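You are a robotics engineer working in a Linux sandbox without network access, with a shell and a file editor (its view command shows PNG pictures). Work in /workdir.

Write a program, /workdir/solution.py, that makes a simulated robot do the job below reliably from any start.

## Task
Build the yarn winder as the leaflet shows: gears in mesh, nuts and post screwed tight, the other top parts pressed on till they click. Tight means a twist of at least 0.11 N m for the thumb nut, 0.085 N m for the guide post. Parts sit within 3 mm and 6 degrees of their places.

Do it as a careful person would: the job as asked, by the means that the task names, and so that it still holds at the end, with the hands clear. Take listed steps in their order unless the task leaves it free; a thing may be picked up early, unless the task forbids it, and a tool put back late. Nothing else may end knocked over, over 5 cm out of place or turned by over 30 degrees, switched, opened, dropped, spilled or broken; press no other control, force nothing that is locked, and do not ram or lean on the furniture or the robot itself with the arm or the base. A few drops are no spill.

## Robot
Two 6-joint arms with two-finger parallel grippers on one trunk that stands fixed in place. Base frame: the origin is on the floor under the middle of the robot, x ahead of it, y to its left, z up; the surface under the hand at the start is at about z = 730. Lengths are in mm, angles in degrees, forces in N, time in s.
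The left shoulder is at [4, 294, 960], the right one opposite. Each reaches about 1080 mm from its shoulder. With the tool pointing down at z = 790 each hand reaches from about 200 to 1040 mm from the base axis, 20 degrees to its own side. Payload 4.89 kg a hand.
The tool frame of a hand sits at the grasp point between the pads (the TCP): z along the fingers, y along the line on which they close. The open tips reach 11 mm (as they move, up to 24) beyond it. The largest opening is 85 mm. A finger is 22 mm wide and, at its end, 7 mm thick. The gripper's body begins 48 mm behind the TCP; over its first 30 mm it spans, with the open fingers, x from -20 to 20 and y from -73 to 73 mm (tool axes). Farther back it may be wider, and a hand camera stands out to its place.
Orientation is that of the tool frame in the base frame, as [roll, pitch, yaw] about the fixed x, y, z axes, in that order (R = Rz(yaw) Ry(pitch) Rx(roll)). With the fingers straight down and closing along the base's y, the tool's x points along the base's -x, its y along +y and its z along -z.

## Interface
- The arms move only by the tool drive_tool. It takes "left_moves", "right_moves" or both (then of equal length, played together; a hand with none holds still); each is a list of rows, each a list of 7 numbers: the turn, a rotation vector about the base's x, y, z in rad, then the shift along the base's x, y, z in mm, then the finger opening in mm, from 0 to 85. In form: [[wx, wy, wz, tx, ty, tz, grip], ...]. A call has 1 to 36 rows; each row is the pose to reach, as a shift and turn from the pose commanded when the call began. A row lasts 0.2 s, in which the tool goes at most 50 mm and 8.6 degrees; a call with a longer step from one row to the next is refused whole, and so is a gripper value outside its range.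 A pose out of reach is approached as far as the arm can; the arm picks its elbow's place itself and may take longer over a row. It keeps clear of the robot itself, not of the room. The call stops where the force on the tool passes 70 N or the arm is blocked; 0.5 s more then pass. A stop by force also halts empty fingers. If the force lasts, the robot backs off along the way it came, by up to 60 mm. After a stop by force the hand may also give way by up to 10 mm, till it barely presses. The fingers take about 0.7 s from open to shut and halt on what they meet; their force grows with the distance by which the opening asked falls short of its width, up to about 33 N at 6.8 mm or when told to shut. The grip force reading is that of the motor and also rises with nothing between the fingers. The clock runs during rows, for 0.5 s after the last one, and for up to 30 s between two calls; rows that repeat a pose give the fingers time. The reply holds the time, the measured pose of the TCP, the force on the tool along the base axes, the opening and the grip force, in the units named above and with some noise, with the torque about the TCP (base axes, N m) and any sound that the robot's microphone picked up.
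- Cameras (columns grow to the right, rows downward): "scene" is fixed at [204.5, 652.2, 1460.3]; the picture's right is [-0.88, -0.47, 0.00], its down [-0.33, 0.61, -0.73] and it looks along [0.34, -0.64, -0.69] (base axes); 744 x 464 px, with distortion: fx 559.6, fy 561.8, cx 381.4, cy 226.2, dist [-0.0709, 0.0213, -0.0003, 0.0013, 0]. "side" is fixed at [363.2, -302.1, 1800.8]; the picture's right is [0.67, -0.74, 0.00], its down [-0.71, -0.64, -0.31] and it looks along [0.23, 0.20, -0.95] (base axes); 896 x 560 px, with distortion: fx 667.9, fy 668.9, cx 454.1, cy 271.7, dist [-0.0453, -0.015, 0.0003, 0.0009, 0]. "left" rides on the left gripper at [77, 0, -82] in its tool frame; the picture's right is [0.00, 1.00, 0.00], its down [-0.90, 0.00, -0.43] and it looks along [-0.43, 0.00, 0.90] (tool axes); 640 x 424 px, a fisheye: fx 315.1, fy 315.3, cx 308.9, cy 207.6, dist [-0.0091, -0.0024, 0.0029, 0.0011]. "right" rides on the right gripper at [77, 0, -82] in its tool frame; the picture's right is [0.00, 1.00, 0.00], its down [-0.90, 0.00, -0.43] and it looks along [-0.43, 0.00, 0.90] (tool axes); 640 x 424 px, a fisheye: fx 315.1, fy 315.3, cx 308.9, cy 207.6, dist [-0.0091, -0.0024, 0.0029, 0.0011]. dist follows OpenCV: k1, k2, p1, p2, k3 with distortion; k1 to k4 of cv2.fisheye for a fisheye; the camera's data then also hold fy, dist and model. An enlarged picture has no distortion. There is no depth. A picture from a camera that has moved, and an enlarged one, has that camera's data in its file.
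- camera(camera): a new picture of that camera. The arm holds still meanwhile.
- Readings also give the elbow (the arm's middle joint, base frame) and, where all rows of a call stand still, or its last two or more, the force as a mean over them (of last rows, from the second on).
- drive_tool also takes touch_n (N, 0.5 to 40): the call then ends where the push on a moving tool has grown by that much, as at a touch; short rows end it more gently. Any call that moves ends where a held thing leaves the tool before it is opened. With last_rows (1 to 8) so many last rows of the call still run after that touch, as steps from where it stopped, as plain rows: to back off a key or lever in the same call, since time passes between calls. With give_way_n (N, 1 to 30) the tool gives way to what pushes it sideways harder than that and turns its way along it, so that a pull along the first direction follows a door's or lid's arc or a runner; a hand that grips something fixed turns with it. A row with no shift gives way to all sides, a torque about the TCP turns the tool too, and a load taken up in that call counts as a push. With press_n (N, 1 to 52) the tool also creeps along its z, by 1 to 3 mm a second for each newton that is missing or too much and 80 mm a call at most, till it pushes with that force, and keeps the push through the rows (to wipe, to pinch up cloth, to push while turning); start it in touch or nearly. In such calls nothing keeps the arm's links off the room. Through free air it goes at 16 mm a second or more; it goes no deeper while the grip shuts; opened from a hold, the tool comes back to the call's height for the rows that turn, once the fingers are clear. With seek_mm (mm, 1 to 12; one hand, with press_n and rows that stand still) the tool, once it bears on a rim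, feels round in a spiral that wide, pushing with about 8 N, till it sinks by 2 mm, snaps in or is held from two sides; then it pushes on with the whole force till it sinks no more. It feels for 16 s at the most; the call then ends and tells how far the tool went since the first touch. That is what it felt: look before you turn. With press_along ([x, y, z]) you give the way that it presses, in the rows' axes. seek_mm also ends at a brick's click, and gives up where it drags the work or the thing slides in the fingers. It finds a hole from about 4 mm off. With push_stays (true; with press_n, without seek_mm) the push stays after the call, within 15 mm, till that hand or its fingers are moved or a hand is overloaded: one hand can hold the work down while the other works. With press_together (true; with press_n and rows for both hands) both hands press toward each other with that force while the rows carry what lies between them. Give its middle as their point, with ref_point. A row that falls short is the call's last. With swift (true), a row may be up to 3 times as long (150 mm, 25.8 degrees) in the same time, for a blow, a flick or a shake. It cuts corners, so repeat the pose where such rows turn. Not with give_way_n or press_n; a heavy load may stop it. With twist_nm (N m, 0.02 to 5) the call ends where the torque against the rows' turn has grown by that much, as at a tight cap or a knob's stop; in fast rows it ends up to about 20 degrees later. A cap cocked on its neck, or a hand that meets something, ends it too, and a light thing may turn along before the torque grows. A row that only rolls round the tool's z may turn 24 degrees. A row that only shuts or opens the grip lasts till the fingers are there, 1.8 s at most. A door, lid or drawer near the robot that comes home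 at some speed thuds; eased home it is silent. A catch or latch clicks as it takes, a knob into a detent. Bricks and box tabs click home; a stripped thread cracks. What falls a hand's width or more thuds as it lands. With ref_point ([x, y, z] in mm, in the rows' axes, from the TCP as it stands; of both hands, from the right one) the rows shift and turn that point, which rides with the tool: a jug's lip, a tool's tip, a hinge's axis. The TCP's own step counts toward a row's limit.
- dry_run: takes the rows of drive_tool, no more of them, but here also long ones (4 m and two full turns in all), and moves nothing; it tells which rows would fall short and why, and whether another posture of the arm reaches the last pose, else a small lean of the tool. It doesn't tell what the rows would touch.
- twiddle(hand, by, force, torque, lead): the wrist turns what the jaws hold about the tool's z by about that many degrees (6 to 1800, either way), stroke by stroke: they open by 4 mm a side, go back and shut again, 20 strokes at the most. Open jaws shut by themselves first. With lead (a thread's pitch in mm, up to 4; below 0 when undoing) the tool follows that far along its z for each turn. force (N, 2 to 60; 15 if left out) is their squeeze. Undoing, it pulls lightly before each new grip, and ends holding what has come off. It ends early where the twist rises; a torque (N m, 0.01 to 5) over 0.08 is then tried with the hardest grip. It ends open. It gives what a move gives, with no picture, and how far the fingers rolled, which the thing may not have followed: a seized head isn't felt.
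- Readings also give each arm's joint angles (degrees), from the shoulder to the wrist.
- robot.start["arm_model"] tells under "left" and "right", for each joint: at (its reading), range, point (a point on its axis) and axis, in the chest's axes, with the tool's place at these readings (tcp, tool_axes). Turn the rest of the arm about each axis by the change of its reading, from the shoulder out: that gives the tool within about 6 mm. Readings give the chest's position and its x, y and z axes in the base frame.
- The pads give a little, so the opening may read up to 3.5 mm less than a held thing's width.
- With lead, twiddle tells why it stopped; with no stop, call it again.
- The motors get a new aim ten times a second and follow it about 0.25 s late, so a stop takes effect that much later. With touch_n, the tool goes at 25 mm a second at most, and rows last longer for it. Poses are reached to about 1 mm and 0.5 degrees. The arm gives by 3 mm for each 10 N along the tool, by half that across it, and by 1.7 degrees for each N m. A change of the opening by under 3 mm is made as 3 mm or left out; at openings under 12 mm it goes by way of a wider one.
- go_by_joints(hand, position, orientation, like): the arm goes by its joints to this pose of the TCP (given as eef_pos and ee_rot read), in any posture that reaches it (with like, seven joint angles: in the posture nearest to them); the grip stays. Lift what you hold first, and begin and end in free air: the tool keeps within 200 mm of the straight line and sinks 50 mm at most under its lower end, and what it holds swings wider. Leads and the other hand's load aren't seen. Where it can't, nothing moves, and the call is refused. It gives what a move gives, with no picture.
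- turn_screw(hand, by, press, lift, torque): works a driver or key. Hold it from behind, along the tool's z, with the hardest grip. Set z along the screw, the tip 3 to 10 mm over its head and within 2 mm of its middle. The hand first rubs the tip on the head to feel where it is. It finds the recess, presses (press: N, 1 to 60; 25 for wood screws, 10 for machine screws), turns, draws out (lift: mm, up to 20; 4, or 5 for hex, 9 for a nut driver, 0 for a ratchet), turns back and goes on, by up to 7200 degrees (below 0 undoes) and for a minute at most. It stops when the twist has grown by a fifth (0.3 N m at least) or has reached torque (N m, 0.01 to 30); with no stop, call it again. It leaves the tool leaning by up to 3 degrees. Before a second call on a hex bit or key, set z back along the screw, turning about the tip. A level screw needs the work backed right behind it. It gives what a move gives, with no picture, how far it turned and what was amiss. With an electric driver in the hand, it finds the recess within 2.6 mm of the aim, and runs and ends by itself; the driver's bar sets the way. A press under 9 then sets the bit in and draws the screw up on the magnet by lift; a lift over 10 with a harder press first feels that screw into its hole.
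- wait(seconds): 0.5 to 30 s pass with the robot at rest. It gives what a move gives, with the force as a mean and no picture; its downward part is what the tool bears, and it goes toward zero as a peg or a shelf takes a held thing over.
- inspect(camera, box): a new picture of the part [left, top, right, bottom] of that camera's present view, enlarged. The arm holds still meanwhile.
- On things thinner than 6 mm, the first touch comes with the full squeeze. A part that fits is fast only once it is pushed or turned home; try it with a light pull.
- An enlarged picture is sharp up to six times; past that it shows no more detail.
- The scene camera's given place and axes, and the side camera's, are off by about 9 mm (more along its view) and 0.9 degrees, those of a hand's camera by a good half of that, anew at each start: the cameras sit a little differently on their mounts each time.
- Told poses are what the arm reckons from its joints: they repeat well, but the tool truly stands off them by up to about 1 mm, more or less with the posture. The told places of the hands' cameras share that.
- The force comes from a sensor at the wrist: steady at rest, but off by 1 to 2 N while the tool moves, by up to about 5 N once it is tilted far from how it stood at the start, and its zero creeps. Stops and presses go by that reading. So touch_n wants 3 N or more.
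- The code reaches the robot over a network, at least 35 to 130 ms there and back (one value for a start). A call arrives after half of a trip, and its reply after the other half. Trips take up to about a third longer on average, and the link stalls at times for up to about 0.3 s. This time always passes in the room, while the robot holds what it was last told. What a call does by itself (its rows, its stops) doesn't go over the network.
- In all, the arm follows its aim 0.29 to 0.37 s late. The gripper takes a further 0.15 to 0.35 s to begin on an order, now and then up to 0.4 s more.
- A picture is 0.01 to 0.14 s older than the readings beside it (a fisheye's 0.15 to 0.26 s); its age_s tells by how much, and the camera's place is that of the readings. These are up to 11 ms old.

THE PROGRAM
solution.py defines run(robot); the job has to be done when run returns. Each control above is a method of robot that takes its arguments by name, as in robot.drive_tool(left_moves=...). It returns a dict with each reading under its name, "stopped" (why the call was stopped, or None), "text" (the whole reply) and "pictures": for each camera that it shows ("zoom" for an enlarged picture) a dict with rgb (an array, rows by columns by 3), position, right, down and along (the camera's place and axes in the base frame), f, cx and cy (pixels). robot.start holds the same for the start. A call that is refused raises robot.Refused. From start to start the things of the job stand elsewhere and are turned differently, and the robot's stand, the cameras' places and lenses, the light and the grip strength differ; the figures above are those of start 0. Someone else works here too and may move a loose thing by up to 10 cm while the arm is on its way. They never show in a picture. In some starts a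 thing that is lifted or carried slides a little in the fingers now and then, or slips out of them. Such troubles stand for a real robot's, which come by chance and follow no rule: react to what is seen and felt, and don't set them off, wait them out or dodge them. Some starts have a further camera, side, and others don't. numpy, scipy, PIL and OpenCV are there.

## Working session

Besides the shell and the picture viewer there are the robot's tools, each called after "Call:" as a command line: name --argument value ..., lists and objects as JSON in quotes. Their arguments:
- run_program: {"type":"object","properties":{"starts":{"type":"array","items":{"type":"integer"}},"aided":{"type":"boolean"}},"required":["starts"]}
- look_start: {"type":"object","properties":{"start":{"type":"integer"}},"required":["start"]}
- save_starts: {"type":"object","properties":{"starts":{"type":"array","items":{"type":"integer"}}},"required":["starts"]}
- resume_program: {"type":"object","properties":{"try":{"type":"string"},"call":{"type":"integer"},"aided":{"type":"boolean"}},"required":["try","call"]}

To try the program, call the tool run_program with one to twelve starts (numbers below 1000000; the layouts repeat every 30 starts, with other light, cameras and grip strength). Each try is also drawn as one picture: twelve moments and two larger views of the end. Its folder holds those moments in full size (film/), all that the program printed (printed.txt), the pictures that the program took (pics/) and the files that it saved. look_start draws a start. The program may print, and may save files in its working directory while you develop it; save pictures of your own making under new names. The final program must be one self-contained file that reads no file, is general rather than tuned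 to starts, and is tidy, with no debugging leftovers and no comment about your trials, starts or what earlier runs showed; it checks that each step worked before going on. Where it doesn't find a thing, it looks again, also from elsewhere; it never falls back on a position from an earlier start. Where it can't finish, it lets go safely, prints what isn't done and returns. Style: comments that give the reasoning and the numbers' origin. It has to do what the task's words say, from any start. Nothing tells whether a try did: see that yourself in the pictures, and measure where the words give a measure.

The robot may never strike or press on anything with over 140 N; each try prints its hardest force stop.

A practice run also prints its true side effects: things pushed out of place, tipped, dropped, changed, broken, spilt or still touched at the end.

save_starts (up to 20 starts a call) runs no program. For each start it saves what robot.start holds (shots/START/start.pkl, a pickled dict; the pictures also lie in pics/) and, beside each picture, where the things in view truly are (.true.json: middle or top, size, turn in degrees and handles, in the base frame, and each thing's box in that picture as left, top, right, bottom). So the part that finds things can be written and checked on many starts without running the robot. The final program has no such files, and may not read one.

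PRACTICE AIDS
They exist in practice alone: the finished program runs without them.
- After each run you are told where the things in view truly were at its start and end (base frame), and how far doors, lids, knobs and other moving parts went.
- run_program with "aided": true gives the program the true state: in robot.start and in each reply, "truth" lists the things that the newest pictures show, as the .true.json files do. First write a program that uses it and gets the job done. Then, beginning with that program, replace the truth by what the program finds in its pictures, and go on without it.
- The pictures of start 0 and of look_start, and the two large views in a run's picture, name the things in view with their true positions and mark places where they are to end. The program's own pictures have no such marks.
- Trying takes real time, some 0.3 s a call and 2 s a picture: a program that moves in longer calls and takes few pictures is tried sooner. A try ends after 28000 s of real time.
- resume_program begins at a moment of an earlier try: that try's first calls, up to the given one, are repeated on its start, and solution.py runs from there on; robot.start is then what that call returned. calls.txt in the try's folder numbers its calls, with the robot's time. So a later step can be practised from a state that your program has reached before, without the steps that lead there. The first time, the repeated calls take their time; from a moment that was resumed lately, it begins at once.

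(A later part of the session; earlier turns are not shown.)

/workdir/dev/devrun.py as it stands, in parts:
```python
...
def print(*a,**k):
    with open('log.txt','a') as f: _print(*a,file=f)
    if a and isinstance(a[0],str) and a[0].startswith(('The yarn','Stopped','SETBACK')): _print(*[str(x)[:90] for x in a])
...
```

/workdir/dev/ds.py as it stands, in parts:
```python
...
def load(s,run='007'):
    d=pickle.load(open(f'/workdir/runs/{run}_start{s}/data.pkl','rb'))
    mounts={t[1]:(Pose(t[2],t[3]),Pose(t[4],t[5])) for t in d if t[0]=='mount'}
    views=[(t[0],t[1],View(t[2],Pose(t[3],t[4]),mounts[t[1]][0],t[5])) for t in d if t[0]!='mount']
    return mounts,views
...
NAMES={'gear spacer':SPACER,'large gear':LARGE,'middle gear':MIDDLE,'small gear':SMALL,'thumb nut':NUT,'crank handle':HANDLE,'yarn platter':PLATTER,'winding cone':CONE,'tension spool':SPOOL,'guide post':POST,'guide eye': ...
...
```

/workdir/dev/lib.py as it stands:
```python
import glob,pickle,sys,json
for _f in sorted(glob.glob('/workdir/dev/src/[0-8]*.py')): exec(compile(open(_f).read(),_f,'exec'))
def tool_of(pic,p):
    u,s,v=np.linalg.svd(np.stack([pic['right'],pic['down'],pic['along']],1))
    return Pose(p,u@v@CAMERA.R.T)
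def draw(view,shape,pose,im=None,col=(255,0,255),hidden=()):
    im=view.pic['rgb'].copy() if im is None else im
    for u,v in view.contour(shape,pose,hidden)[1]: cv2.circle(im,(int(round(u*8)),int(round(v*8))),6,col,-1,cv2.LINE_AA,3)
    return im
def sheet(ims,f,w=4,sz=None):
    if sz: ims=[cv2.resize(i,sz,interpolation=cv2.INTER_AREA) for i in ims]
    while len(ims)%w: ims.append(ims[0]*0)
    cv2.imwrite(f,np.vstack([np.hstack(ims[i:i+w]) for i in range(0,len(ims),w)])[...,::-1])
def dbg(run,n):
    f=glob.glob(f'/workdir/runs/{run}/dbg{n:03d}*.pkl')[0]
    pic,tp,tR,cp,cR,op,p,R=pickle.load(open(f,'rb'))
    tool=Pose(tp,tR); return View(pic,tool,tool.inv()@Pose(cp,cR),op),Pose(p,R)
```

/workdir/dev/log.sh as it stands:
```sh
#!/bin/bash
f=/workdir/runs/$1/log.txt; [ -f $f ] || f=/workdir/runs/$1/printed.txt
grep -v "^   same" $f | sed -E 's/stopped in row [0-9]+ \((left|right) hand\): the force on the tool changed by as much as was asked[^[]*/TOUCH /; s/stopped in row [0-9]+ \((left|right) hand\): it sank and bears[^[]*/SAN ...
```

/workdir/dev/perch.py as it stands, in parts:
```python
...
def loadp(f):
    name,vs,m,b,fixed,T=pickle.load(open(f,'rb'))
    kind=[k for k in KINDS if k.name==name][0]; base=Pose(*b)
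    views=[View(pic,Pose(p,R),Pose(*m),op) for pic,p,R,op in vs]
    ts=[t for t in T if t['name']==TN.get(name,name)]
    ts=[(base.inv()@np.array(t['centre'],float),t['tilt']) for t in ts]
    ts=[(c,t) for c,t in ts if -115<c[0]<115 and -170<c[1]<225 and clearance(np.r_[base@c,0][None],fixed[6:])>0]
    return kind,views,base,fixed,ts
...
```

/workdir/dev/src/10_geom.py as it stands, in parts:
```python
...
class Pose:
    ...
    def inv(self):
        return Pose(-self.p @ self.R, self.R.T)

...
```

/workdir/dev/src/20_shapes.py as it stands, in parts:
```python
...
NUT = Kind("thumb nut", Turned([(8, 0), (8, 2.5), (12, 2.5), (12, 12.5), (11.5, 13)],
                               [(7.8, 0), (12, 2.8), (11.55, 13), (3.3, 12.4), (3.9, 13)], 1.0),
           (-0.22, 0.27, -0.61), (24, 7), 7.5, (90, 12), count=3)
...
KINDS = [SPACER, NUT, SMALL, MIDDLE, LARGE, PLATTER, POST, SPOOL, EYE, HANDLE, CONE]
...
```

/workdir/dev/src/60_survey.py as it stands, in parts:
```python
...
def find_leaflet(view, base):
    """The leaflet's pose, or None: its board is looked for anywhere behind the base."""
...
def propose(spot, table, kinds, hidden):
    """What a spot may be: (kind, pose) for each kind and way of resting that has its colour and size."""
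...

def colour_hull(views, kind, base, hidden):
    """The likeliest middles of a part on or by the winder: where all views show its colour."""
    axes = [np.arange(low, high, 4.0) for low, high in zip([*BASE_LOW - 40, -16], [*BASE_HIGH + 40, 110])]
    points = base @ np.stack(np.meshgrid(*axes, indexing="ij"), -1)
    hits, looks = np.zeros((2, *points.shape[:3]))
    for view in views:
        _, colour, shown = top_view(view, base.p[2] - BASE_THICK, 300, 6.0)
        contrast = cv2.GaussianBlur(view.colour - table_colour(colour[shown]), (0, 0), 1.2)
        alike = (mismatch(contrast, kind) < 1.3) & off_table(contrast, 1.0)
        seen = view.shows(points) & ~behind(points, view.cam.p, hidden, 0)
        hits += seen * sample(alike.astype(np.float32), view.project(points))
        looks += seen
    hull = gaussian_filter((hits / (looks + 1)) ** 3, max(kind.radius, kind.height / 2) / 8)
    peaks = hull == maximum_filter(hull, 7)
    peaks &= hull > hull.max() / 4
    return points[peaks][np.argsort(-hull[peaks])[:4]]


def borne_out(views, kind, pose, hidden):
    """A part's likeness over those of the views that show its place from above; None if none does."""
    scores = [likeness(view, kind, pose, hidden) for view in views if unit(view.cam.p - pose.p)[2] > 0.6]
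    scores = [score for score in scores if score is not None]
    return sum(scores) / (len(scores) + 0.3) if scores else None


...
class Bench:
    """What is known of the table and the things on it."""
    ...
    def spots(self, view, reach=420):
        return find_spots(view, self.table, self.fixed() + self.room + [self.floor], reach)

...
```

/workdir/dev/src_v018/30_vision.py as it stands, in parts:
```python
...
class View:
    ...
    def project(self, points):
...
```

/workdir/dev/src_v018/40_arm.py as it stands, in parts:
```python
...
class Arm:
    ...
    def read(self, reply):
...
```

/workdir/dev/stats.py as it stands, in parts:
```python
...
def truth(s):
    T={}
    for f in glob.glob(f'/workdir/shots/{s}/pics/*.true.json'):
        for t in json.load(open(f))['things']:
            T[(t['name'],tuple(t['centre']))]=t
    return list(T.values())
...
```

```bash
cd /workdir && dev/log.sh 021_start12 | grep -A60 "INJECT" | head -48; echo ....;  dev/log.sh 021_start17 | grep -B4 -A4 "SETBACK the \(small\|guide\)"
```

```text
INJECT thumb nut [-39. -33. 67.]
SETBACK injected
SETBACK the thumb nut slipped from the fingers
perched thumb nut 28 8 0.27 [92.8 97.9 -3.8] T:[-92.6 -82.4 43.1] tilt 0/57 yaw 49.0/34
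looked for thumb nut ['thumb nut'] [[720.0, -33.0, 790.0], [850.0, 261.0, 736.0]]
locate thumb nut left [851.5 260.8 736.3] 0.62 T:[-0.5 1.2 -0.3] tilt 0/0 yaw -74.0/0
plan mount left (0, 0, 0, False) 38 [ 720. -106. 783.]
locate thumb nut left [851.2 260.8 736.2] 0.6 T:[-0.2 1.2 -0.2] tilt 0/0 yaw -74.0/0
grip 22.6 24 31.7 [ 0.1 -0.2 1. ] [0.4, 0.5, 3.5]
hold thumb nut 0.72 [ 0.03 -0.28 0.17] [0. 0.2 0. ] 22.6 T:[0. 0.6 0.3] tilt 1/0 yaw -74.0/0 dbg 29
INJECT thumb nut [24. 9. 67.]
SETBACK injected
SETBACK the thumb nut slipped from the fingers
perched thumb nut 30 8 0.53 [24.8 8.5 25.2] T:[0.7 0.5 1. ] tilt 2/1 yaw -111.0/-0
looked for thumb nut ['thumb nut'] [[720.0, -33.0, 790.0]]
perched thumb nut 31 8 0.51 [24.7 8.7 25.1] T:[0.7 0.4 1.2] tilt 2/3 yaw -111.0/155
looked for thumb nut ['thumb nut'] [[720.0, -33.0, 790.0]]
SETBACK no thumb nut is to be seen
perched thumb nut 32 8 0.53 [24.8 8.2 24.9] T:[0.7 0.9 1.3] tilt 2/5 yaw -111.0/156
SETBACK index -1 is out of bounds for axis 0 with size 0
SETBACK Traceback (most recent call last):
 File "solution.py", line 1951, in persist
 return action(*arguments)
 File "solution.py", line 1911, in mount
 self.look_for(step.kind, self.bench.base.p)
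 ~~~~~~~~~~~~~^^^^^^^^^^^^^^^^^^^^^^^^^^^^^^
 File "solution.py", line 1581, in look_for
 look()
 ~~~~^^
 File "solution.py", line 1563, in all_over
 bench.note_strangers(bench.take_stock(views))
 ~~~~~~~~~~~~~~~~^^^^^^^
 File "solution.py", line 1139, in take_stock
 score = borne_out(views, kind, pose, hidden) or 0
 ~~~~~~~~~^^^^^^^^^^^^^^^^^^^^^^^^^^^
 File "solution.py", line 1007, in borne_out
 scores = [likeness(view, kind, pose, hidden) for view in views if unit(view.cam.p - pose.p)[2] > 0.6]
 ~~~~~~~~^^^^^^^^^^^^^^^^^^^^^^^^^^
 File "solution.py", line 907, in likeness
 table = table_colour(sample(view.colour, view.project(around)))
 File "solution.py", line 701, in table_colour
 return np.median(colour[calm & (green >= np.percentile(green[calm], 50))], axis=0)
 ~~~~~~~~~~~~~^^^^^^^^^^^^^^^^^
 return _quantile_unchecked(
 a, q, axis, out, overwrite_input, method, keepdims, weights)
 return _ureduce(a,
....
== checkpoint spacer on the tall axle call 93 cpu 23
locate small gear right [795.9 -93.2 755. ] 0.55 T:[-0.9 0.2 0. ] tilt 0/0 yaw -103.0/-13
plan mount right (30, 0, 0, False) 38 [670. 13. 760.]
locate small gear right [814.8 -91.2 746.5] 0.01 T:[-31.8 77.2 8.5] tilt 0/107 yaw -98.0/-36
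SETBACK the small gear isn't where it was
looked for small gear [] [[782.0, -14.0, 755.0]]
locate small gear right [782.8 -14.2 755. ] 0.59 T:[0.2 0.2 0. ] tilt 0/0 yaw -98.0/-8
plan mount right (30, 0, 0, False) 38 [670. 13. 760.]
locate small gear right [782.9 -13.9 755. ] 0.57 T:[ 0.1 -0.1 0. ] tilt 0/0 yaw -98.0/-8
--
plan shift left (8, -104, 5, True) 49 [498. 58. 741.]
locate guide eye left [678.8 141.9 738.2] 0.47 T:[-0.3 1.1 -0.1] tilt 98/98 yaw 51.0/-132
 [ 455 stopped stopped in row 2 (left hand): the held thing left the tool [677.7, 154.5, 756.7] [380.3, -400.7, 1080.0] ]
grip 25.9 35.0 0.1 [ 0. 0.2 -0.9] [-1.7, 0.8, 1.4]
SETBACK the guide eye isn't what the jaws shut on
perched guide eye 55 8 0.37 [ 14.9 187. -12.6] T:[0.1 1. 0.9] tilt 98/99 yaw 66.0/89
looked for guide eye [] [[685.0, 140.0, 739.0]]
plan shift left (-8, -130, 5, True) 49 [490. 65. 741.]
grip 35.6 35.0 37.5 [ 0.2 0.4 -0.5] [-1.5, 0.7, -0.8]
```

```bash
cd /workdir && cat > /tmp/h.py <<'EOF'
__name__='x'
exec(open('/workdir/dev/perch.py').read())
ims=[]
for f,c in (('021_start12/perch028',(-47,-28,11)),('021_start18/perch027',(-38.5,-119,6))):
    kind,views,base,fixed,ts=loadp(f'/workdir/runs/{f}.pkl')
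    print(ts,[(base.inv()@m).round() for m in colour_hull(views,kind,base,fixed)])
    for v in views:
        u=v.project(base@np.array(c,float)).astype(int); h=110
        im=np.pad(v.pic['rgb'],((h,h),(h,h),(0,0))); u=np.clip(u,0,v.size-1); ims.append(im[u[1]:u[1]+2*h,u[0]:u[0]+2*h])
sheet(ims,'/tmp/o.png',8)
EOF
python3 /tmp/h.py
```

```text
[(array([-46.59364845, -26.72528841,  11.23198274]), 90)] [array([100.,  94.,  -8.]), array([-4., 14., 52.]), array([20., 14., 24.]), array([-12.,  30.,  28.])]
[(array([ -0.50664845, -80.08066387,  41.18408162]), 131)] [array([-104.,   90.,   16.]), array([-4., 14., 52.]), array([-12.,  30.,  28.]), array([20., 14., 28.])]
```

View /tmp/o.png

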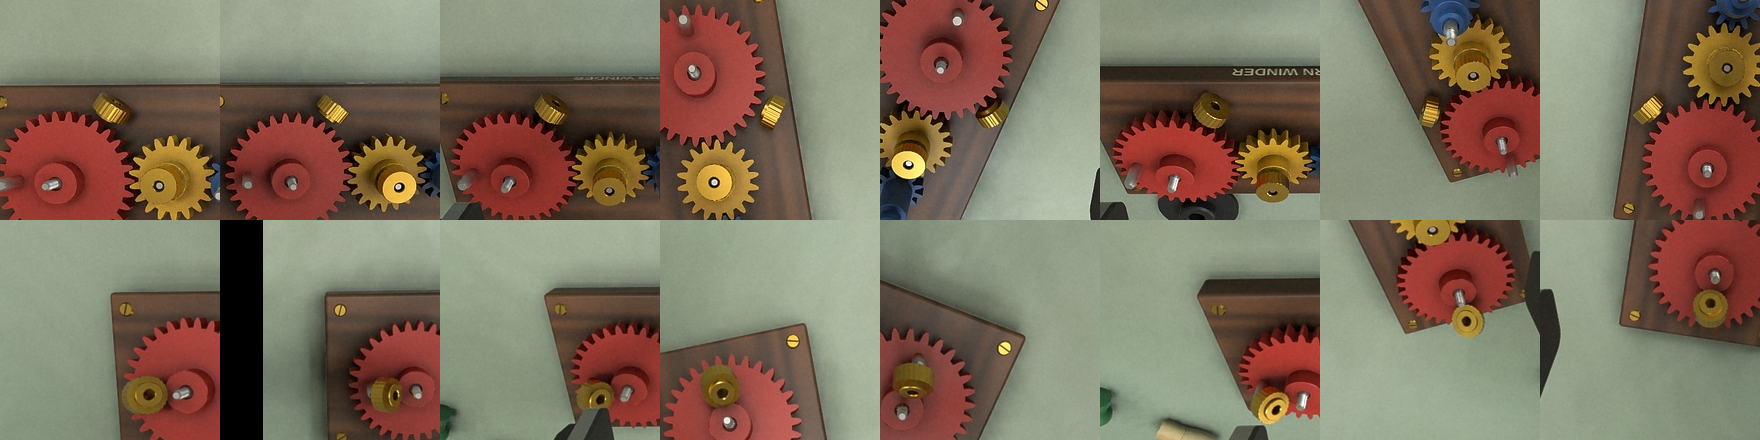

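```bash
cd /workdir && cat > /tmp/h.py <<'EOF'
__name__='x'
exec(open('/workdir/dev/perch.py').read())
src=open('/workdir/dev/src/60_survey.py').read()
s=src[src.index('def colour_hull'):src.index('def borne_out')].replace("    peaks &= hull > hull.max() / 4\n","").replace("[:4]","[:14], np.sort(hull[peaks])[::-1][:14]")
exec(s)
for f in sorted(glob.glob('/workdir/runs/02[01]*/perch*.pkl')):
    kind,views,base,fixed,ts=loadp(f)
    if kind is not NUT or not ts: continue
    if '021_start18' in f and f[-7:-4] not in('027','034'): continue
    if '021_start12' in f and f[-7:-4]>'033': continue
    ms,h=colour_hull(views,kind,base,fixed); ms=[base.inv()@m for m in ms]
    o=[]
    for t,tl in ts:
        d=[np.linalg.norm(m-t) for m in ms]; i=int(np.argmin(d)); o.append((i,round(d[i]),round(h[i],2)))
    print(f[14:],o,h[:8].round(2))
EOF
python3 /tmp/h.py
```

```text
Traceback (most recent call last):
  File "/tmp/h.py", line 11, in <module>
    ms,h=colour_hull(views,kind,base,fixed); ms=[base.inv()@m for m in ms]
         ~~~~~~~~~~~^^^^^^^^^^^^^^^^^^^^^^^
  File "<string>", line 15, in colour_hull
IndexError: arrays used as indices must be of integer (or boolean) type
```

```bash
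cd /workdir && sed -i 's/.replace("\[:4\]","\[:14\], np.sort(hull\[peaks\])\[::-1\]\[:14\]")/.replace("[:4]]","[:14]], np.sort(hull[peaks])[::-1][:14]")/' /tmp/h.py && python3 /tmp/h.py
```

```text
020_start10/perch024.pkl [(0, 8, np.float64(0.28))] [0.28 0.23 0.11 0.1  0.1  0.1  0.07 0.05]
020_start4/perch029.pkl [(2, 6, np.float64(0.2))] [0.31 0.29 0.2  0.18 0.16 0.14 0.09 0.08]
020_start4/perch031.pkl [(2, 7, np.float64(0.21))] [0.29 0.22 0.21 0.14 0.13 0.1  0.1  0.08]
020_start5/perch040.pkl [(0, 4, np.float64(0.28))] [0.28 0.19 0.12 0.1  0.1  0.08 0.07 0.05]
020_start5/perch044.pkl [(0, 9, np.float64(0.3))] [0.3  0.22 0.14 0.14 0.11 0.07 0.07 0.05]
020_start8/perch030.pkl [(1, 2, np.float64(0.36))] [0.49 0.36 0.23 0.15 0.1  0.09 0.06 0.06]
020_start9/perch028.pkl [(0, 8, np.float64(0.47)), (1, 6, np.float64(0.4))] [0.47 0.4  0.24 0.06 0.05 0.04 0.04 0.04]
020_start9/perch032.pkl [(1, 5, np.float64(0.36)), (0, 6, np.float64(0.4))] [0.4  0.36 0.21 0.16 0.06 0.05 0.04 0.04]
020_start9/perch036.pkl [(0, 7, np.float64(0.33))] [0.33 0.25 0.21 0.2  0.09 0.07 0.06 0.05]
021_start12/perch028.pkl [(4, 11, np.float64(0.14))] [0.53 0.22 0.2  0.18 0.14 0.08 0.07 0.06]
021_start12/perch030.pkl [(2, 6, np.float64(0.3)), (3, 11, np.float64(0.2))] [0.56 0.31 0.3  0.2  0.11 0.06 0.04 0.03]
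021_start12/perch031.pkl [(1, 6, np.float64(0.3)), (3, 13, np.float64(0.19))] [0.58 0.3  0.3  0.19 0.16 0.07 0.03 0.03]
021_start12/perch032.pkl [(1, 6, np.float64(0.27)), (3, 9, np.float64(0.19))] [0.53 0.27 0.25 0.19 0.11 0.05 0.05 0.03]
021_start12/perch033.pkl [(1, 6, np.float64(0.3)), (3, 11, np.float64(0.21))] [0.58 0.3  0.29 0.21 0.16 0.07 0.06 0.03]
021_start13/perch031.pkl [(0, 8, np.float64(0.35))] [0.35 0.21 0.18 0.13 0.1  0.09 0.09 0.06]
021_start15/perch021.pkl [(0, 3, np.float64(0.45))] [0.45 0.38 0.25 0.1  0.09 0.05 0.03 0.03]
021_start15/perch022.pkl [(0, 4, np.float64(0.44))] [0.44 0.4  0.23 0.1  0.09 0.05 0.04 0.03]
021_start15/perch026.pkl [(1, 7, np.float64(0.35))] [0.39 0.35 0.09 0.09 0.06 0.06 0.04 0.04]
021_start16/perch031.pkl [(2, 8, np.float64(0.29))] [0.62 0.48 0.29 0.19 0.18 0.16 0.07 0.06]
021_start18/perch027.pkl [(5, 7, np.float64(0.16))] [0.69 0.26 0.25 0.22 0.18 0.16 0.08 0.07]
021_start18/perch034.pkl [(1, 7, np.float64(0.24))] [0.7  0.24 0.21 0.17 0.17 0.14 0.1  0.08]
```

```bash
cd /workdir && cat > /tmp/far.py <<'EOF'
__name__='x'
exec(open('/workdir/dev/ds.py').read())
cv2.setNumThreads(1)
def one(s):
    m,vs=load(s); base=m['left'][1]
    sv=[v for t,a,v in vs if t=='survey']
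    lf=find_leaflet(sv[-1],base)
    b=Bench(base,lf,528,396); hidden=b.fixed()+b.room
    T=[t for t in truth(s) if t['name'] in NAMES]; out=[]; good=[]
    for view in sv:
        for spot in b.spots(view):
            for kind,pose in propose(spot,b.table,KINDS,hidden):
                sc=borne_out(sv,kind,pose,hidden) or 0; mid=pose@kind.shape.middle
                d,nm=min((np.linalg.norm(np.array(t['centre'][:2])-mid[:2]),t['name']) for t in T)
                if d>45 and sc>0.15: out.append((kind.name,*(base.inv()@mid)[:2].round(-1).astype(int).tolist(),round(float(sc),2)))
                if d<10 and NAMES[nm] is kind: good.append((nm,round(float(np.linalg.norm(pose.p-base.p)),-1),round(float(sc),2)))
    best={}
    for o in out: best[o[:3]]=max(best.get(o[:3],0),o[3])
    g={}
    for o in good: g[o[:2]]=max(g.get(o[:2],0),o[2])
    return s,sorted(best.items(),key=lambda i:-i[1])[:7],[(k,v) for k,v in g.items() if k[1]>420 or v<0.33]
import __main__; __main__.one=one; one.__module__='__main__'
from multiprocessing import Pool
with Pool(2) as p:
    for r in p.map(one,range(12),1): print(r[0],r[1]); print('    kit',r[2])
EOF
OMP_NUM_THREADS=1 python3 /tmp/far.py; python3 - <<'EOF'
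import sys; sys.path.insert(0,'/workdir/dev'); from stats import truth
for s in (0,5):
    print([(t['name'],t['centre'],t['size']) for t in truth(s) if t['name'] not in ('gear spacer','large gear','middle gear','small gear','thumb nut','crank handle','yarn platter','winding cone','tension spool','guide post','guide eye')])
EOF
```

```text
0 [(('thumb nut', 90, 610), 0.51), (('thumb nut', 90, 620), 0.37), (('thumb nut', 160, 660), 0.34), (('thumb nut', 150, 660), 0.33), (('guide eye', 160, 580), 0.33), (('guide eye', 10, 520), 0.26), (('platter', 10, 520), 0.2)]
    kit [(('middle gear', 180.0), 0.31), (('winding cone', 370.0), 0.32), (('thumb nut', 440.0), 0.59), (('thumb nut', 450.0), 0.42), (('small gear', 150.0), 0.3), (('winding cone', 320.0), 0.08), (('large gear', 210.0), 0.25), (('small gear', 130.0), 0.2), (('winding cone', 310.0), 0.1), (('crank handle', 180.0), 0.1), (('crank handle', 190.0), 0.11), (('gear spacer', 390.0), 0.21), (('large gear', 200.0), 0.24), (('small gear', 140.0), 0.19), (('tension spool', 400.0), 0.25), (('small gear', 120.0), 0.2)]
1 [(('thumb nut', 90, 610), 0.51), (('thumb nut', 80, 610), 0.38), (('thumb nut', 160, 660), 0.36), (('guide eye', 160, 580), 0.29), (('guide eye', 150, 570), 0.28), (('middle gear', 150, 650), 0.25), (('guide eye', 10, 520), 0.24)]
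    kit [(('tension spool', 330.0), 0.22), (('winding cone', 330.0), 0.1), (('guide eye', 270.0), 0.28), (('gear spacer', 110.0), 0.28), (('thumb nut', 450.0), 0.54), (('thumb nut', 430.0), 0.53), (('large gear', 240.0), 0.27), (('gear spacer', 270.0), 0.27), (('small gear', 380.0), 0.32), (('small gear', 370.0), 0.21)]
2 [(('thumb nut', 90, 610), 0.5), (('thumb nut', 90, 620), 0.36), (('thumb nut', 150, 660), 0.34), (('thumb nut', 160, 660), 0.34), (('guide eye', 160, 580), 0.33), (('guide eye', 150, 570), 0.32), (('guide eye', 10, 520), 0.28)]
    kit [(('gear spacer', 80.0), 0.29), (('gear spacer', 330.0), 0.32), (('large gear', 210.0), 0.27), (('tension spool', 370.0), 0.31), (('small gear', 260.0), 0.31), (('gear spacer', 430.0), 0.46), (('gear spacer', 440.0), 0.33), (('middle gear', 480.0), 0.34), (('tension spool', 360.0), 0.19), (('small gear', 240.0), 0.28)]
3 [(('thumb nut', 80, 610), 0.4), (('guide eye', 160, 580), 0.33), (('thumb nut', 150, 660), 0.31), (('thumb nut', 160, 670), 0.28), (('guide eye', 10, 520), 0.26), (('guide eye', -60, 650), 0.22), (('thumb nut', 90, 700), 0.21)]
    kit [(('guide eye', 300.0), 0.29), (('winding cone', 200.0), 0.13), (('small gear', 310.0), 0.28), (('winding cone', 210.0), 0.07), (('thumb nut', 450.0), 0.45), (('small gear', 300.0), 0.28), (('middle gear', 410.0), 0.31), (('small gear', 290.0), 0.24), (('large gear', 230.0), 0.22), (('large gear', 240.0), 0.22), (('gear spacer', 330.0), 0.25), (('tension spool', 310.0), 0.25), (('tension spool', 300.0), 0.31), (('crank handle', 400.0), 0.18), (('crank handle', 420.0), 0.31), (('gear spacer', 350.0), 0.28), (('tension spool', 330.0), 0.31)]
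4 [(('thumb nut', 90, 610), 0.51), (('thumb nut', 90, 620), 0.37), (('thumb nut', 160, 660), 0.3), (('guide eye', 160, 580), 0.29), (('guide eye', 10, 520), 0.26), (('thumb nut', 100, 700), 0.26), (('guide post', 20, 570), 0.24)]
    kit [(('tension spool', 340.0), 0.27), (('tension spool', 330.0), 0.28), (('large gear', 200.0), 0.23), (('guide eye', 460.0), 0.28), (('thumb nut', 210.0), 0.32), (('yarn platter', 140.0), 0.3), (('winding cone', 480.0), 0.38), (('guide eye', 450.0), 0.27), (('gear spacer', 320.0), 0.22), (('middle gear', 300.0), 0.31), (('guide post', 240.0), 0.12), (('small gear', 390.0), 0.27), (('tension spool', 350.0), 0.26), (('large gear', 210.0), 0.22), (('crank handle', 230.0), 0.12), (('gear spacer', 440.0), 0.42), (('small gear', 380.0), 0.24)]
5 [(('thumb nut', 80, 620), 0.4), (('thumb nut', 90, 620), 0.3), (('guide eye', 160, 580), 0.3), (('thumb nut', 160, 660), 0.27), (('thumb nut', 150, 660), 0.25), (('guide eye', 10, 520), 0.23), (('guide post', 10, 570), 0.23)]
    kit [(('guide eye', 270.0), 0.3), (('thumb nut', 470.0), 0.57), (('thumb nut', 480.0), 0.44), (('winding cone', 310.0), 0.09), (('yarn platter', 460.0), 0.52), (('large gear', 230.0), 0.28), (('small gear', 150.0), 0.24), (('crank handle', 130.0), 0.1), (('yarn platter', 470.0), 0.52), (('tension spool', 330.0), 0.22), (('tension spool', 320.0), 0.32), (('gear spacer', 170.0), 0.24), (('small gear', 190.0), 0.24), (('tension spool', 310.0), 0.17)]
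6 [(('thumb nut', 90, 610), 0.52), (('thumb nut', 160, 660), 0.35), (('guide eye', 160, 580), 0.32), (('thumb nut', 100, 700), 0.26), (('middle gear', 150, 650), 0.26), (('guide post', 20, 570), 0.24), (('guide eye', 10, 520), 0.22)]
    kit [(('large gear', 280.0), 0.26), (('thumb nut', 460.0), 0.58), (('thumb nut', 80.0), 0.31), (('gear spacer', 110.0), 0.26), (('thumb nut', 470.0), 0.4), (('small gear', 90.0), 0.28), (('tension spool', 270.0), 0.19), (('tension spool', 280.0), 0.32), (('gear spacer', 430.0), 0.3), (('small gear', 130.0), 0.26), (('thumb nut', 100.0), 0.29)]
7 [(('thumb nut', 90, 610), 0.49), (('thumb nut', 160, 660), 0.33), (('guide eye', 160, 580), 0.32), (('thumb nut', 150, 660), 0.31), (('guide eye', 160, 570), 0.31), (('thumb nut', 100, 700), 0.25), (('platter', 10, 520), 0.21)]
    kit [(('thumb nut', 190.0), 0.32), (('large gear', 140.0), 0.26), (('winding cone', 430.0), 0.06), (('small gear', 280.0), 0.32), (('guide eye', 190.0), 0.27), (('tension spool', 370.0), 0.28), (('gear spacer', 110.0), 0.28), (('small gear', 270.0), 0.24), (('gear spacer', 190.0), 0.27), (('small gear', 260.0), 0.29)]
8 [(('thumb nut', 80, 610), 0.5), (('thumb nut', 150, 660), 0.35), (('guide eye', 160, 580), 0.33), (('guide eye', 10, 520), 0.26), (('thumb nut', 100, 700), 0.25), (('guide post', 10, 570), 0.24), (('middle gear', 150, 650), 0.23)]
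    kit [(('winding cone', 250.0), 0.09), (('crank handle', 140.0), 0.14), (('tension spool', 130.0), 0.28), (('small gear', 320.0), 0.23), (('guide eye', 420.0), 0.27), (('large gear', 240.0), 0.29), (('tension spool', 140.0), 0.28), (('small gear', 300.0), 0.22), (('gear spacer', 450.0), 0.46), (('gear spacer', 440.0), 0.24)]
9 [(('thumb nut', 80, 610), 0.54), (('thumb nut', 150, 660), 0.34), (('thumb nut', 160, 660), 0.32), (('guide eye', 150, 580), 0.31), (('guide eye', 150, 570), 0.29), (('guide post', 10, 570), 0.24), (('guide eye', 10, 520), 0.23)]
    kit [(('winding cone', 250.0), 0.06), (('large gear', 160.0), 0.27), (('guide eye', 280.0), 0.29), (('thumb nut', 470.0), 0.59), (('guide post', 440.0), 0.45), (('gear spacer', 190.0), 0.28), (('small gear', 330.0), 0.31), (('gear spacer', 280.0), 0.29), (('crank handle', 440.0), 0.08), (('crank handle', 460.0), 0.31), (('small gear', 320.0), 0.26)]
10 [(('thumb nut', 90, 620), 0.51), (('thumb nut', 90, 610), 0.37), (('guide eye', 160, 580), 0.33), (('thumb nut', 160, 670), 0.32), (('thumb nut', 160, 660), 0.29), (('thumb nut', 100, 700), 0.26), (('guide post', 10, 580), 0.24)]
    kit [(('guide post', 320.0), 0.06), (('thumb nut', 440.0), 0.58), (('thumb nut', 450.0), 0.42), (('winding cone', 440.0), 0.44), (('winding cone', 390.0), 0.08), (('large gear', 200.0), 0.3), (('gear spacer', 370.0), 0.32), (('tension spool', 130.0), 0.25), (('small gear', 340.0), 0.32), (('small gear', 330.0), 0.24)]
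11 [(('thumb nut', 80, 610), 0.51), (('thumb nut', 160, 660), 0.33), (('guide eye', 160, 580), 0.33), (('middle gear', 150, 650), 0.22), (('guide eye', 10, 520), 0.2), (('platter', -60, 670), 0.19), (('platter', 10, 520), 0.19)]
    kit [(('thumb nut', 170.0), 0.31), (('small gear', 360.0), 0.29), (('small gear', 390.0), 0.27), (('guide eye', 410.0), 0.27), (('guide eye', 400.0), 0.32), (('thumb nut', 220.0), 0.28), (('gear spacer', 150.0), 0.28), (('gear spacer', 200.0), 0.25), (('guide eye', 430.0), 0.28), (('small gear', 370.0), 0.2), (('large gear', 180.0), 0.25), (('tension spool', 370.0), 0.29), (('tension spool', 380.0), 0.31), (('crank handle', 460.0), 0.37), (('middle gear', 270.0), 0.27)]
[('yarn winder leaflet', [917.0, -32.0, 863.0], [420.0, 193.0, 265.0])]
[('braiding bobbin', [655.0, 417.0, 748.0], [34.0, 34.0, 36.0])]
```

```bash
cd /workdir && wc -l dev/src/* && cat dev/build.sh && cat dev/src/10_geom.py dev/src/20_shapes.py
```

```text
   103 dev/src/10_geom.py
   210 dev/src/20_shapes.py
   163 dev/src/30_vision.py
   205 dev/src/40_arm.py
    91 dev/src/50_calib.py
   399 dev/src/60_survey.py
   187 dev/src/70_plan.py
   626 dev/src/80_build.py
  1984 total
#!/bin/bash
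# usage: build.sh [extra files]
cd /workdir; cat dev/src/[0-8]*.py "$@" > solution.py; python3 -m py_compile solution.py
import collections
import contextlib
import copy
import functools
import itertools

import cv2
import numpy as np
from scipy.ndimage import gaussian_filter, maximum_filter
from scipy.optimize import least_squares
from scipy.spatial.transform import Rotation

# ---------------------------------------------------------------------------------------------
# Geometry. Lengths are in mm, angles in degrees, and all is in the robot's base frame.
# ---------------------------------------------------------------------------------------------
X, Y, Z = np.eye(3)
DOWN = np.diag([-1.0, 1.0, -1.0])       # tool axes with the fingers straight down


def spin(vector):
    """Rotation matrix of a rotation vector in rad."""
    return cv2.Rodrigues(np.asarray(vector, float))[0]


def turn(axis, degrees):
    return spin(np.radians(degrees) * np.asarray(axis, float))


def unit(v):
    return v / np.maximum(np.linalg.norm(v, axis=-1, keepdims=True), 1e-9)


def heading(v):
    return float(np.degrees(np.arctan2(v[1], v[0])))


def bearing(degrees):
    return np.array([np.cos(np.radians(degrees)), np.sin(np.radians(degrees)), 0.0])


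def wrap(degrees, period=360.0):
    return (degrees + period / 2) % period - period / 2


def angle_between(a, b):
    return float(np.degrees(np.arctan2(np.linalg.norm(np.cross(a, b)), np.dot(a, b))))


def swing(a, b):
    """Rotation vector of the shortest turn from direction a to direction b."""
    return unit(np.cross(a, b)) * np.radians(angle_between(a, b))


class Pose:
    """A frame: its origin p and its axes as the columns of R."""

    def __init__(self, p, R=None):
        self.p = np.array(p, float)
        self.R = np.eye(3) if R is None else R

    def __matmul__(self, other):
        if isinstance(other, Pose):
            return Pose(self.p + self.R @ other.p, self.R @ other.R)
        return self.p + np.asarray(other, float) @ self.R.T

    def __add__(self, shift):
        return Pose(self.p + shift, self.R)

    def inv(self):
        return Pose(-self.p @ self.R, self.R.T)

    def turned(self, R, about=None):
        """This frame turned by R (base axes) about a point, by default its own origin."""
        about = self.p if about is None else about
        return Pose(about + R @ (self.p - about), R @ self.R)

    @property
    def axis(self):
        return self.R[:, 2]


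def block(pose, low, high, rounded=0.0):
    """The box from low to high in the frame `pose`, its upright edges rounded, as one row."""
    low, high = np.array(low, float), np.array(high, float)
    return np.r_[pose @ ((low + high) / 2), pose.R.ravel(), (high - low) / 2, rounded]


def column(pose, radius, low, high):
    return block(pose, [-radius, -radius, low], [radius, radius, high], radius)


def behind(points, eye, blocks, margin):
    """Which points the blocks, grown by the margin, hide from the eye."""
    hidden = np.zeros(points.shape[:-1], bool)
    for row in blocks:
        R, half = row[3:12].reshape(3, 3), row[12:15] + margin
        start, ray = (eye - row[:3]) @ R, (points - eye) @ R + 1e-9
        a, b = (-half - start) / ray, (half - start) / ray
        enter, leave = np.minimum(a, b).max(-1), np.maximum(a, b).min(-1)
        hidden |= (enter < leave) & (enter < 1) & (leave > 0)
    return hidden


# ---------------------------------------------------------------------------------------------
# The hand
# ---------------------------------------------------------------------------------------------
# The camera's nominal frame in the tool frame (right, down, along), from the robot's data sheet.
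CAMERA = Pose([77, 0, -82], turn(Y, -25.5) @ turn(Z, 90))


def fingertip(opening):
    """How far the tips reach beyond the TCP: they swing on 57 mm links, from 11 (open) to 24."""
    return np.sqrt(57 ** 2 - (opening / 2 - 6) ** 2) - 33.2


# ---------------------------------------------------------------------------------------------
# Shapes
# ---------------------------------------------------------------------------------------------
def circle(radius, height, spacing):
    a = np.linspace(0, 2 * np.pi, max(16, int(2 * np.pi * radius / spacing)), endpoint=False)
    out = np.stack([np.cos(a), np.sin(a), 0 * a], 1)
    return out * radius + height * Z, np.cross(Z, out)


def line(a, b, spacing):
    a, b = np.asarray(a, float), np.asarray(b, float)
    n = max(1, int(np.linalg.norm(b - a) / spacing))
    return a + (np.arange(n)[:, None] + 0.5) / n * (b - a), np.tile(unit(b - a), (n, 1))


def joined(curves):
    return np.vstack([c[0] for c in curves]), np.vstack([c[1] for c in curves])


class Turned:
    """A solid of revolution about z, from z = 0 up; `profile` lists (radius, height) outside.

    `rims` are the circles that show as edges, `extra` any further curves."""
    period = 360        # the turn after which its look repeats; 360 stands for a round one

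    def __init__(self, profile, rims, spacing=1.5, extra=()):
        self.radii, self.heights = np.array(profile, float).T
        self.height, self.radius = self.heights[-1], self.radii.max()
        self.middle = self.height / 2 * Z
        self.spacing = spacing
        self.fixed = joined([circle(r, h, spacing) for r, h in rims] + list(extra))

    def radius_at(self, height):
        return np.interp(height, self.heights + 1e-6 * np.arange(len(self.heights)), self.radii, 0, 0)

    def blocks(self, points, eye):
        """Whether the solid lies between each point and the eye (both in its own frame)."""
        path = points[:, None] + unit(eye - points)[:, None] * np.geomspace(0.4, 120, 36)[:, None]
        inside = np.hypot(path[..., 0], path[..., 1]) < self.radius_at(path[..., 2]) - 0.1
        return inside.any(1)

    def contour(self, eye):
        curves = [self.fixed]
        away, toward = np.hypot(eye[0], eye[1]), heading(eye)
        for r0, h0, r1, h1 in zip(self.radii, self.heights, self.radii[1:], self.heights[1:]):
            if h1 - h0 >= self.spacing and r0 > 0:
                # The two lines along which the eye's rays graze this cone.
                cosine = (r0 + (r1 - r0) * (eye[2] - h0) / (h1 - h0)) / max(away, 1e-6)
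                for side in (-1, 1) if abs(cosine) < 1 else ():
                    out = bearing(toward + side * np.degrees(np.arccos(cosine)))
                    curves.append(line(r0 * out + h0 * Z, r1 * out + h1 * Z, self.spacing))
        points, tangents = joined(curves)
        seen = ~self.blocks(points, eye)
        return points[seen], tangents[seen]


def moved(curve, pose):
    return pose @ curve[0], curve[1] @ pose.R.T


class Gear(Turned):
    """A module-3 spur gear, 10 mm thick, with a tooth on its x axis and a hub on top."""

    def __init__(self, teeth, hub, rims, extra=()):
        self.period, pitch = 360 / teeth, 1.5 * teeth
        flank = np.array([[pitch - 4.5, 2.5, 10], [pitch - 0.1, 2.05, 10], [pitch + 2.3, 0.85, 10]])
        corners = np.vstack([flank * [1, -1, 1], flank[::-1]])
        outline = np.vstack([corners @ turn(Z, 360 * k / teeth).T for k in range(teeth)])
        edges = [line(a, b, 1.5) for a, b in zip(outline, np.roll(outline, -1, 0))]
        super().__init__([(pitch - 4.6, 0), (pitch - 4.6, 10)] + hub, rims, extra=edges + list(extra))
        self.radius = pitch + 2.5

    def contour(self, eye):
        points, tangents = super().contour(eye)
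        above = points[:, 2] > 9.9          # lower down the teeth break up the outline
        return points[above], tangents[above]


class Eye(Turned):
    """A cap with a ring of round wire on top; the ring is open along the x axis."""
    period = 180

    def __init__(self, profile, rims, height, ring, wire):
        super().__init__(profile, rims, 1.0)
        self.wire, self.core = wire, moved(circle(ring, 0, 0.8), Pose(height * Z, turn(Y, 90)))

    def contour(self, eye):
        core, tangents = self.core
        aside = self.wire * unit(np.cross(tangents, eye - core))
        wire, tangents = np.vstack([core + aside, core - aside]), np.vstack([tangents, tangents])
        seen = ~self.blocks(wire, eye)
        return joined([super().contour(eye), (wire[seen], tangents[seen])])


class Plate:
    """Edges that are all taken to be in view: the flat things that the parts lie beside."""

    def __init__(self, curves):
        self.fixed, self.middle = joined(curves), np.zeros(3)

    def contour(self, eye):
        return self.fixed


def polygon(corners, spacing):
    return [line(a, b, spacing) for a, b in zip(corners, np.roll(corners, -1, 0))]


class Kind:
    """A kind of part. Its frame has z along its bore, and z = 0 at the face that goes on first.

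    colour: its log_colour less the table's.
    grip: width of the jaws and height of the fingertips on it for a hold from above.
    side: the height on it for a hold while it lies on its side.
    rest: tilt of its axis and height of its middle while it lies so.
    even: it is the same either way up."""

    def __init__(self, name, shape, colour, grip, side=None, rest=None, even=False, count=1):
        self.name, self.shape, self.colour, self.count = name, shape, np.array(colour), count
        self.grip, self.side, self.rest, self.even = grip, side, rest, even
        self.height, self.radius, self.period = shape.height, shape.radius, shape.period
        # A few stacked cylinders (radius, low, high) that enclose it.
        self.bulk = []
        for low in np.arange(0, self.height):
            radius = self.radius if isinstance(shape, Gear) and low < 10 else shape.radius_at(low + 0.5)
            radius = max(radius, 9.3) if shape.radii[-1] == 0 else radius       # the eye's ring
            if self.bulk and abs(radius - self.bulk[-1][0]) < 4.2:
                self.bulk[-1] = max(radius, self.bulk[-1][0]), self.bulk[-1][1], low + 1
            else:
                self.bulk.append((radius, low, low + 1))
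        self.surface = np.vstack([circle(radius, height, 9)[0] for radius, low, high in self.bulk
                                  for height in np.linspace(low, high, 2 + int((high - low) / 15))])

    def lies(self, pose):
        return bool(self.rest) and abs(pose.axis[2]) < 0.7


# The kit's measures were taken from calibrated close-ups of the parts, to about 0.1 mm.
CRANK = np.array([30.5, 0, 0])          # where the crank pin stands on the large gear
CRANK_PIN = Turned([(4, 10), (4, 28.3), (2.6, 30)], [(4, 10), (4, 28.3), (2.6, 30)], 0.7)
WHITE, BLACK = (0.28, 0.1, 0.03), (-0.8, 0.07, 0.08)
SPACER = Kind("spacer", Turned([(10.5, 0), (11, 0.5), (11, 9.5), (10.5, 10)],
                               [(11, 0.5), (11, 9.5), (4.3, 9.5), (4.85, 10), (4.3, 0.5)], 1.0),
              WHITE, (22, 2), 5, (90, 11), even=True, count=3)
NUT = Kind("thumb nut", Turned([(8, 0), (8, 2.5), (12, 2.5), (12, 12.5), (11.5, 13)],
                               [(7.8, 0), (12, 2.8), (11.55, 13), (3.3, 12.4), (3.9, 13)], 1.0),
           (-0.22, 0.27, -0.61), (24, 7), 7.5, (90, 12), count=3)
COLLAR = Plate([circle(7.8, 13, 0.7)])          # shows on top of a nut that stands on its head
SMALL = Kind("small gear", Gear(12, [(12, 10), (12, 39.5), (11.5, 40), (8, 40), (8, 47.8), (6.3, 50)],
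                                [(12, 10), (12, 39.5), (8, 47.8), (6.3, 50), (4.85, 50)]),
             (-0.72, -0.28, 0.46), (24, 21), 28, (107, 16.5))
MIDDLE = Kind("middle gear", Gear(18, [(13, 10), (13, 21.5), (12.5, 22)],
                                  [(13, 10), (13, 21.5), (4.3, 21.5), (4.85, 22)]), (-0.31, 0.35, -0.9), (26, 12.5))
LARGE = Kind("large gear", Gear(30, [(14, 10), (14, 21.5), (13.5, 22)],
                                [(14, 10), (14, 21.5), (4.3, 21.5), (4.85, 22)],
                                [moved(circle(r, h, 0.7), Pose(CRANK)) for r, h in ((2.6, 30), (4, 28.3))]),
             (-0.53, 0.9, 0.02), (28, 12.5))
PLATTER = Kind("platter", Turned([(41, 0), (41, 4), (17.9, 4), (17.9, 14.4), (16.3, 16)],
                                 [(41, 0), (41, 4), (17.9, 4), (17.9, 14.4), (16.3, 16), (8.85, 16)], 2.0),
               BLACK, (35.8, 5.5))
POST = Kind("guide post", Turned([(10.5, 0), (11, 0.5), (11, 16), (9, 24), (9, 70.3), (8.3, 71), (4, 71),
                                  (4, 79), (2.4, 81)], [(11, 0.5), (11, 16), (8.9, 70.5), (2.4, 81)]),
            (-0.08, 0.27, -0.23), (18, 40), 42, (92.1, 10.1))
SPOOL = Kind("tension spool", Turned([(11.4, 0), (12, 0.6), (12, 6), (8, 11), (8, 19), (12, 24), (12, 29.4),
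                                      (11.4, 30)],
                                     [(12, 0.6), (12, 6), (8, 11), (8, 19), (12, 24), (12, 29.4), (3.4, 0),
                                      (3.4, 30)], 1.0),
             (-0.54, -0.41, -0.24), (24, 3), 13.7, (90, 12), even=True)
EYE = Kind("guide eye", Eye([(8.5, 0), (9, 0.5), (9, 16.5), (7.5, 18), (0, 18), (0, 35)],
                            [(9, 0.5), (8.7, 17.0)], 25.5, 8, 1.5),
           BLACK, (18, 4), 6.8, (98, 8.4))       # gripped low, or the pads pinch the wider ring
HANDLE = Kind("crank handle", Turned([(8.5, 0), (9, 0.5), (9, 21.5), (11.6, 34), (11.6, 48), (7, 54)],
                                     [(9, 0.5), (9, 21.5), (7, 54)]),
              (0.12, 0.2, -0.15), (23.2, 29), 39, (85.6, 11.0))
CONE = Kind("winding cone", Turned([(24.5, 0), (25, 1), (17.7, 83), (19.6, 86), (19.6, 88.5), (18.3, 90)],
                                   [(25, 0.5), (18.5, 0), (19.2, 89.3)], 2.5),
            WHITE, (39.2, 61), 55, (93.6, 22.3))
KINDS = [SPACER, NUT, SMALL, MIDDLE, LARGE, PLATTER, POST, SPOOL, EYE, HANDLE, CONE]

# The winder's base. Its frame lies on its top face amid the four screws, y along the row of axles.
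BASE_THICK = 20.0
BASE_LOW, BASE_HIGH = np.array([-64.0, -122.0]), np.array([64.0, 175.0])
SCREWS = np.array([[x, y, 0] for x in (-53, 53) for y in (-111.55, 111.55)])
SCREW = Turned([(4.75, 0), (3.9, 1.2)], [(4.75, 0), (3.9, 1.2)], 0.6)
PINS = {"right axle": np.array([0, -58.6, 43.5]), "middle axle": np.array([0, 14.35, 43.5]),    # their tips
        "tall axle": np.array([0, 60.15, 77.8]), "front stud": np.array([-30, 148.55, 12.8]),
        "rear pin": np.array([35, 148.55, 23.0]), "crank pin": np.array([0, -89.1, 40.0])}
BASE = Plate(polygon(np.array([[-64, -122, 0], [64, -122, 0], [64, 175, 0], [-64, 175, 0]]), 4.0)
             + [moved(circle(4.75, 0, 1.2), Pose(s)) for s in SCREWS])

# The leaflet's stand: a board that leans back by 30 degrees, on a flat foot behind it. Its frame
# lies on the table at the middle of the board's lower edge.
BOARD_WIDE, BOARD_LONG, FOOT_DEEP = 420.0, 303.0, 193.0
BOARD = Pose([0, 0, 3], turn(Y, 30))
LEAFLET = Plate([moved(c, BOARD) for c in polygon(
    np.array([[0, -1, 0], [0, 1, 0], [0, 1, 1], [0, -1, 1]]) * [1, BOARD_WIDE / 2, BOARD_LONG], 5.0)])
```

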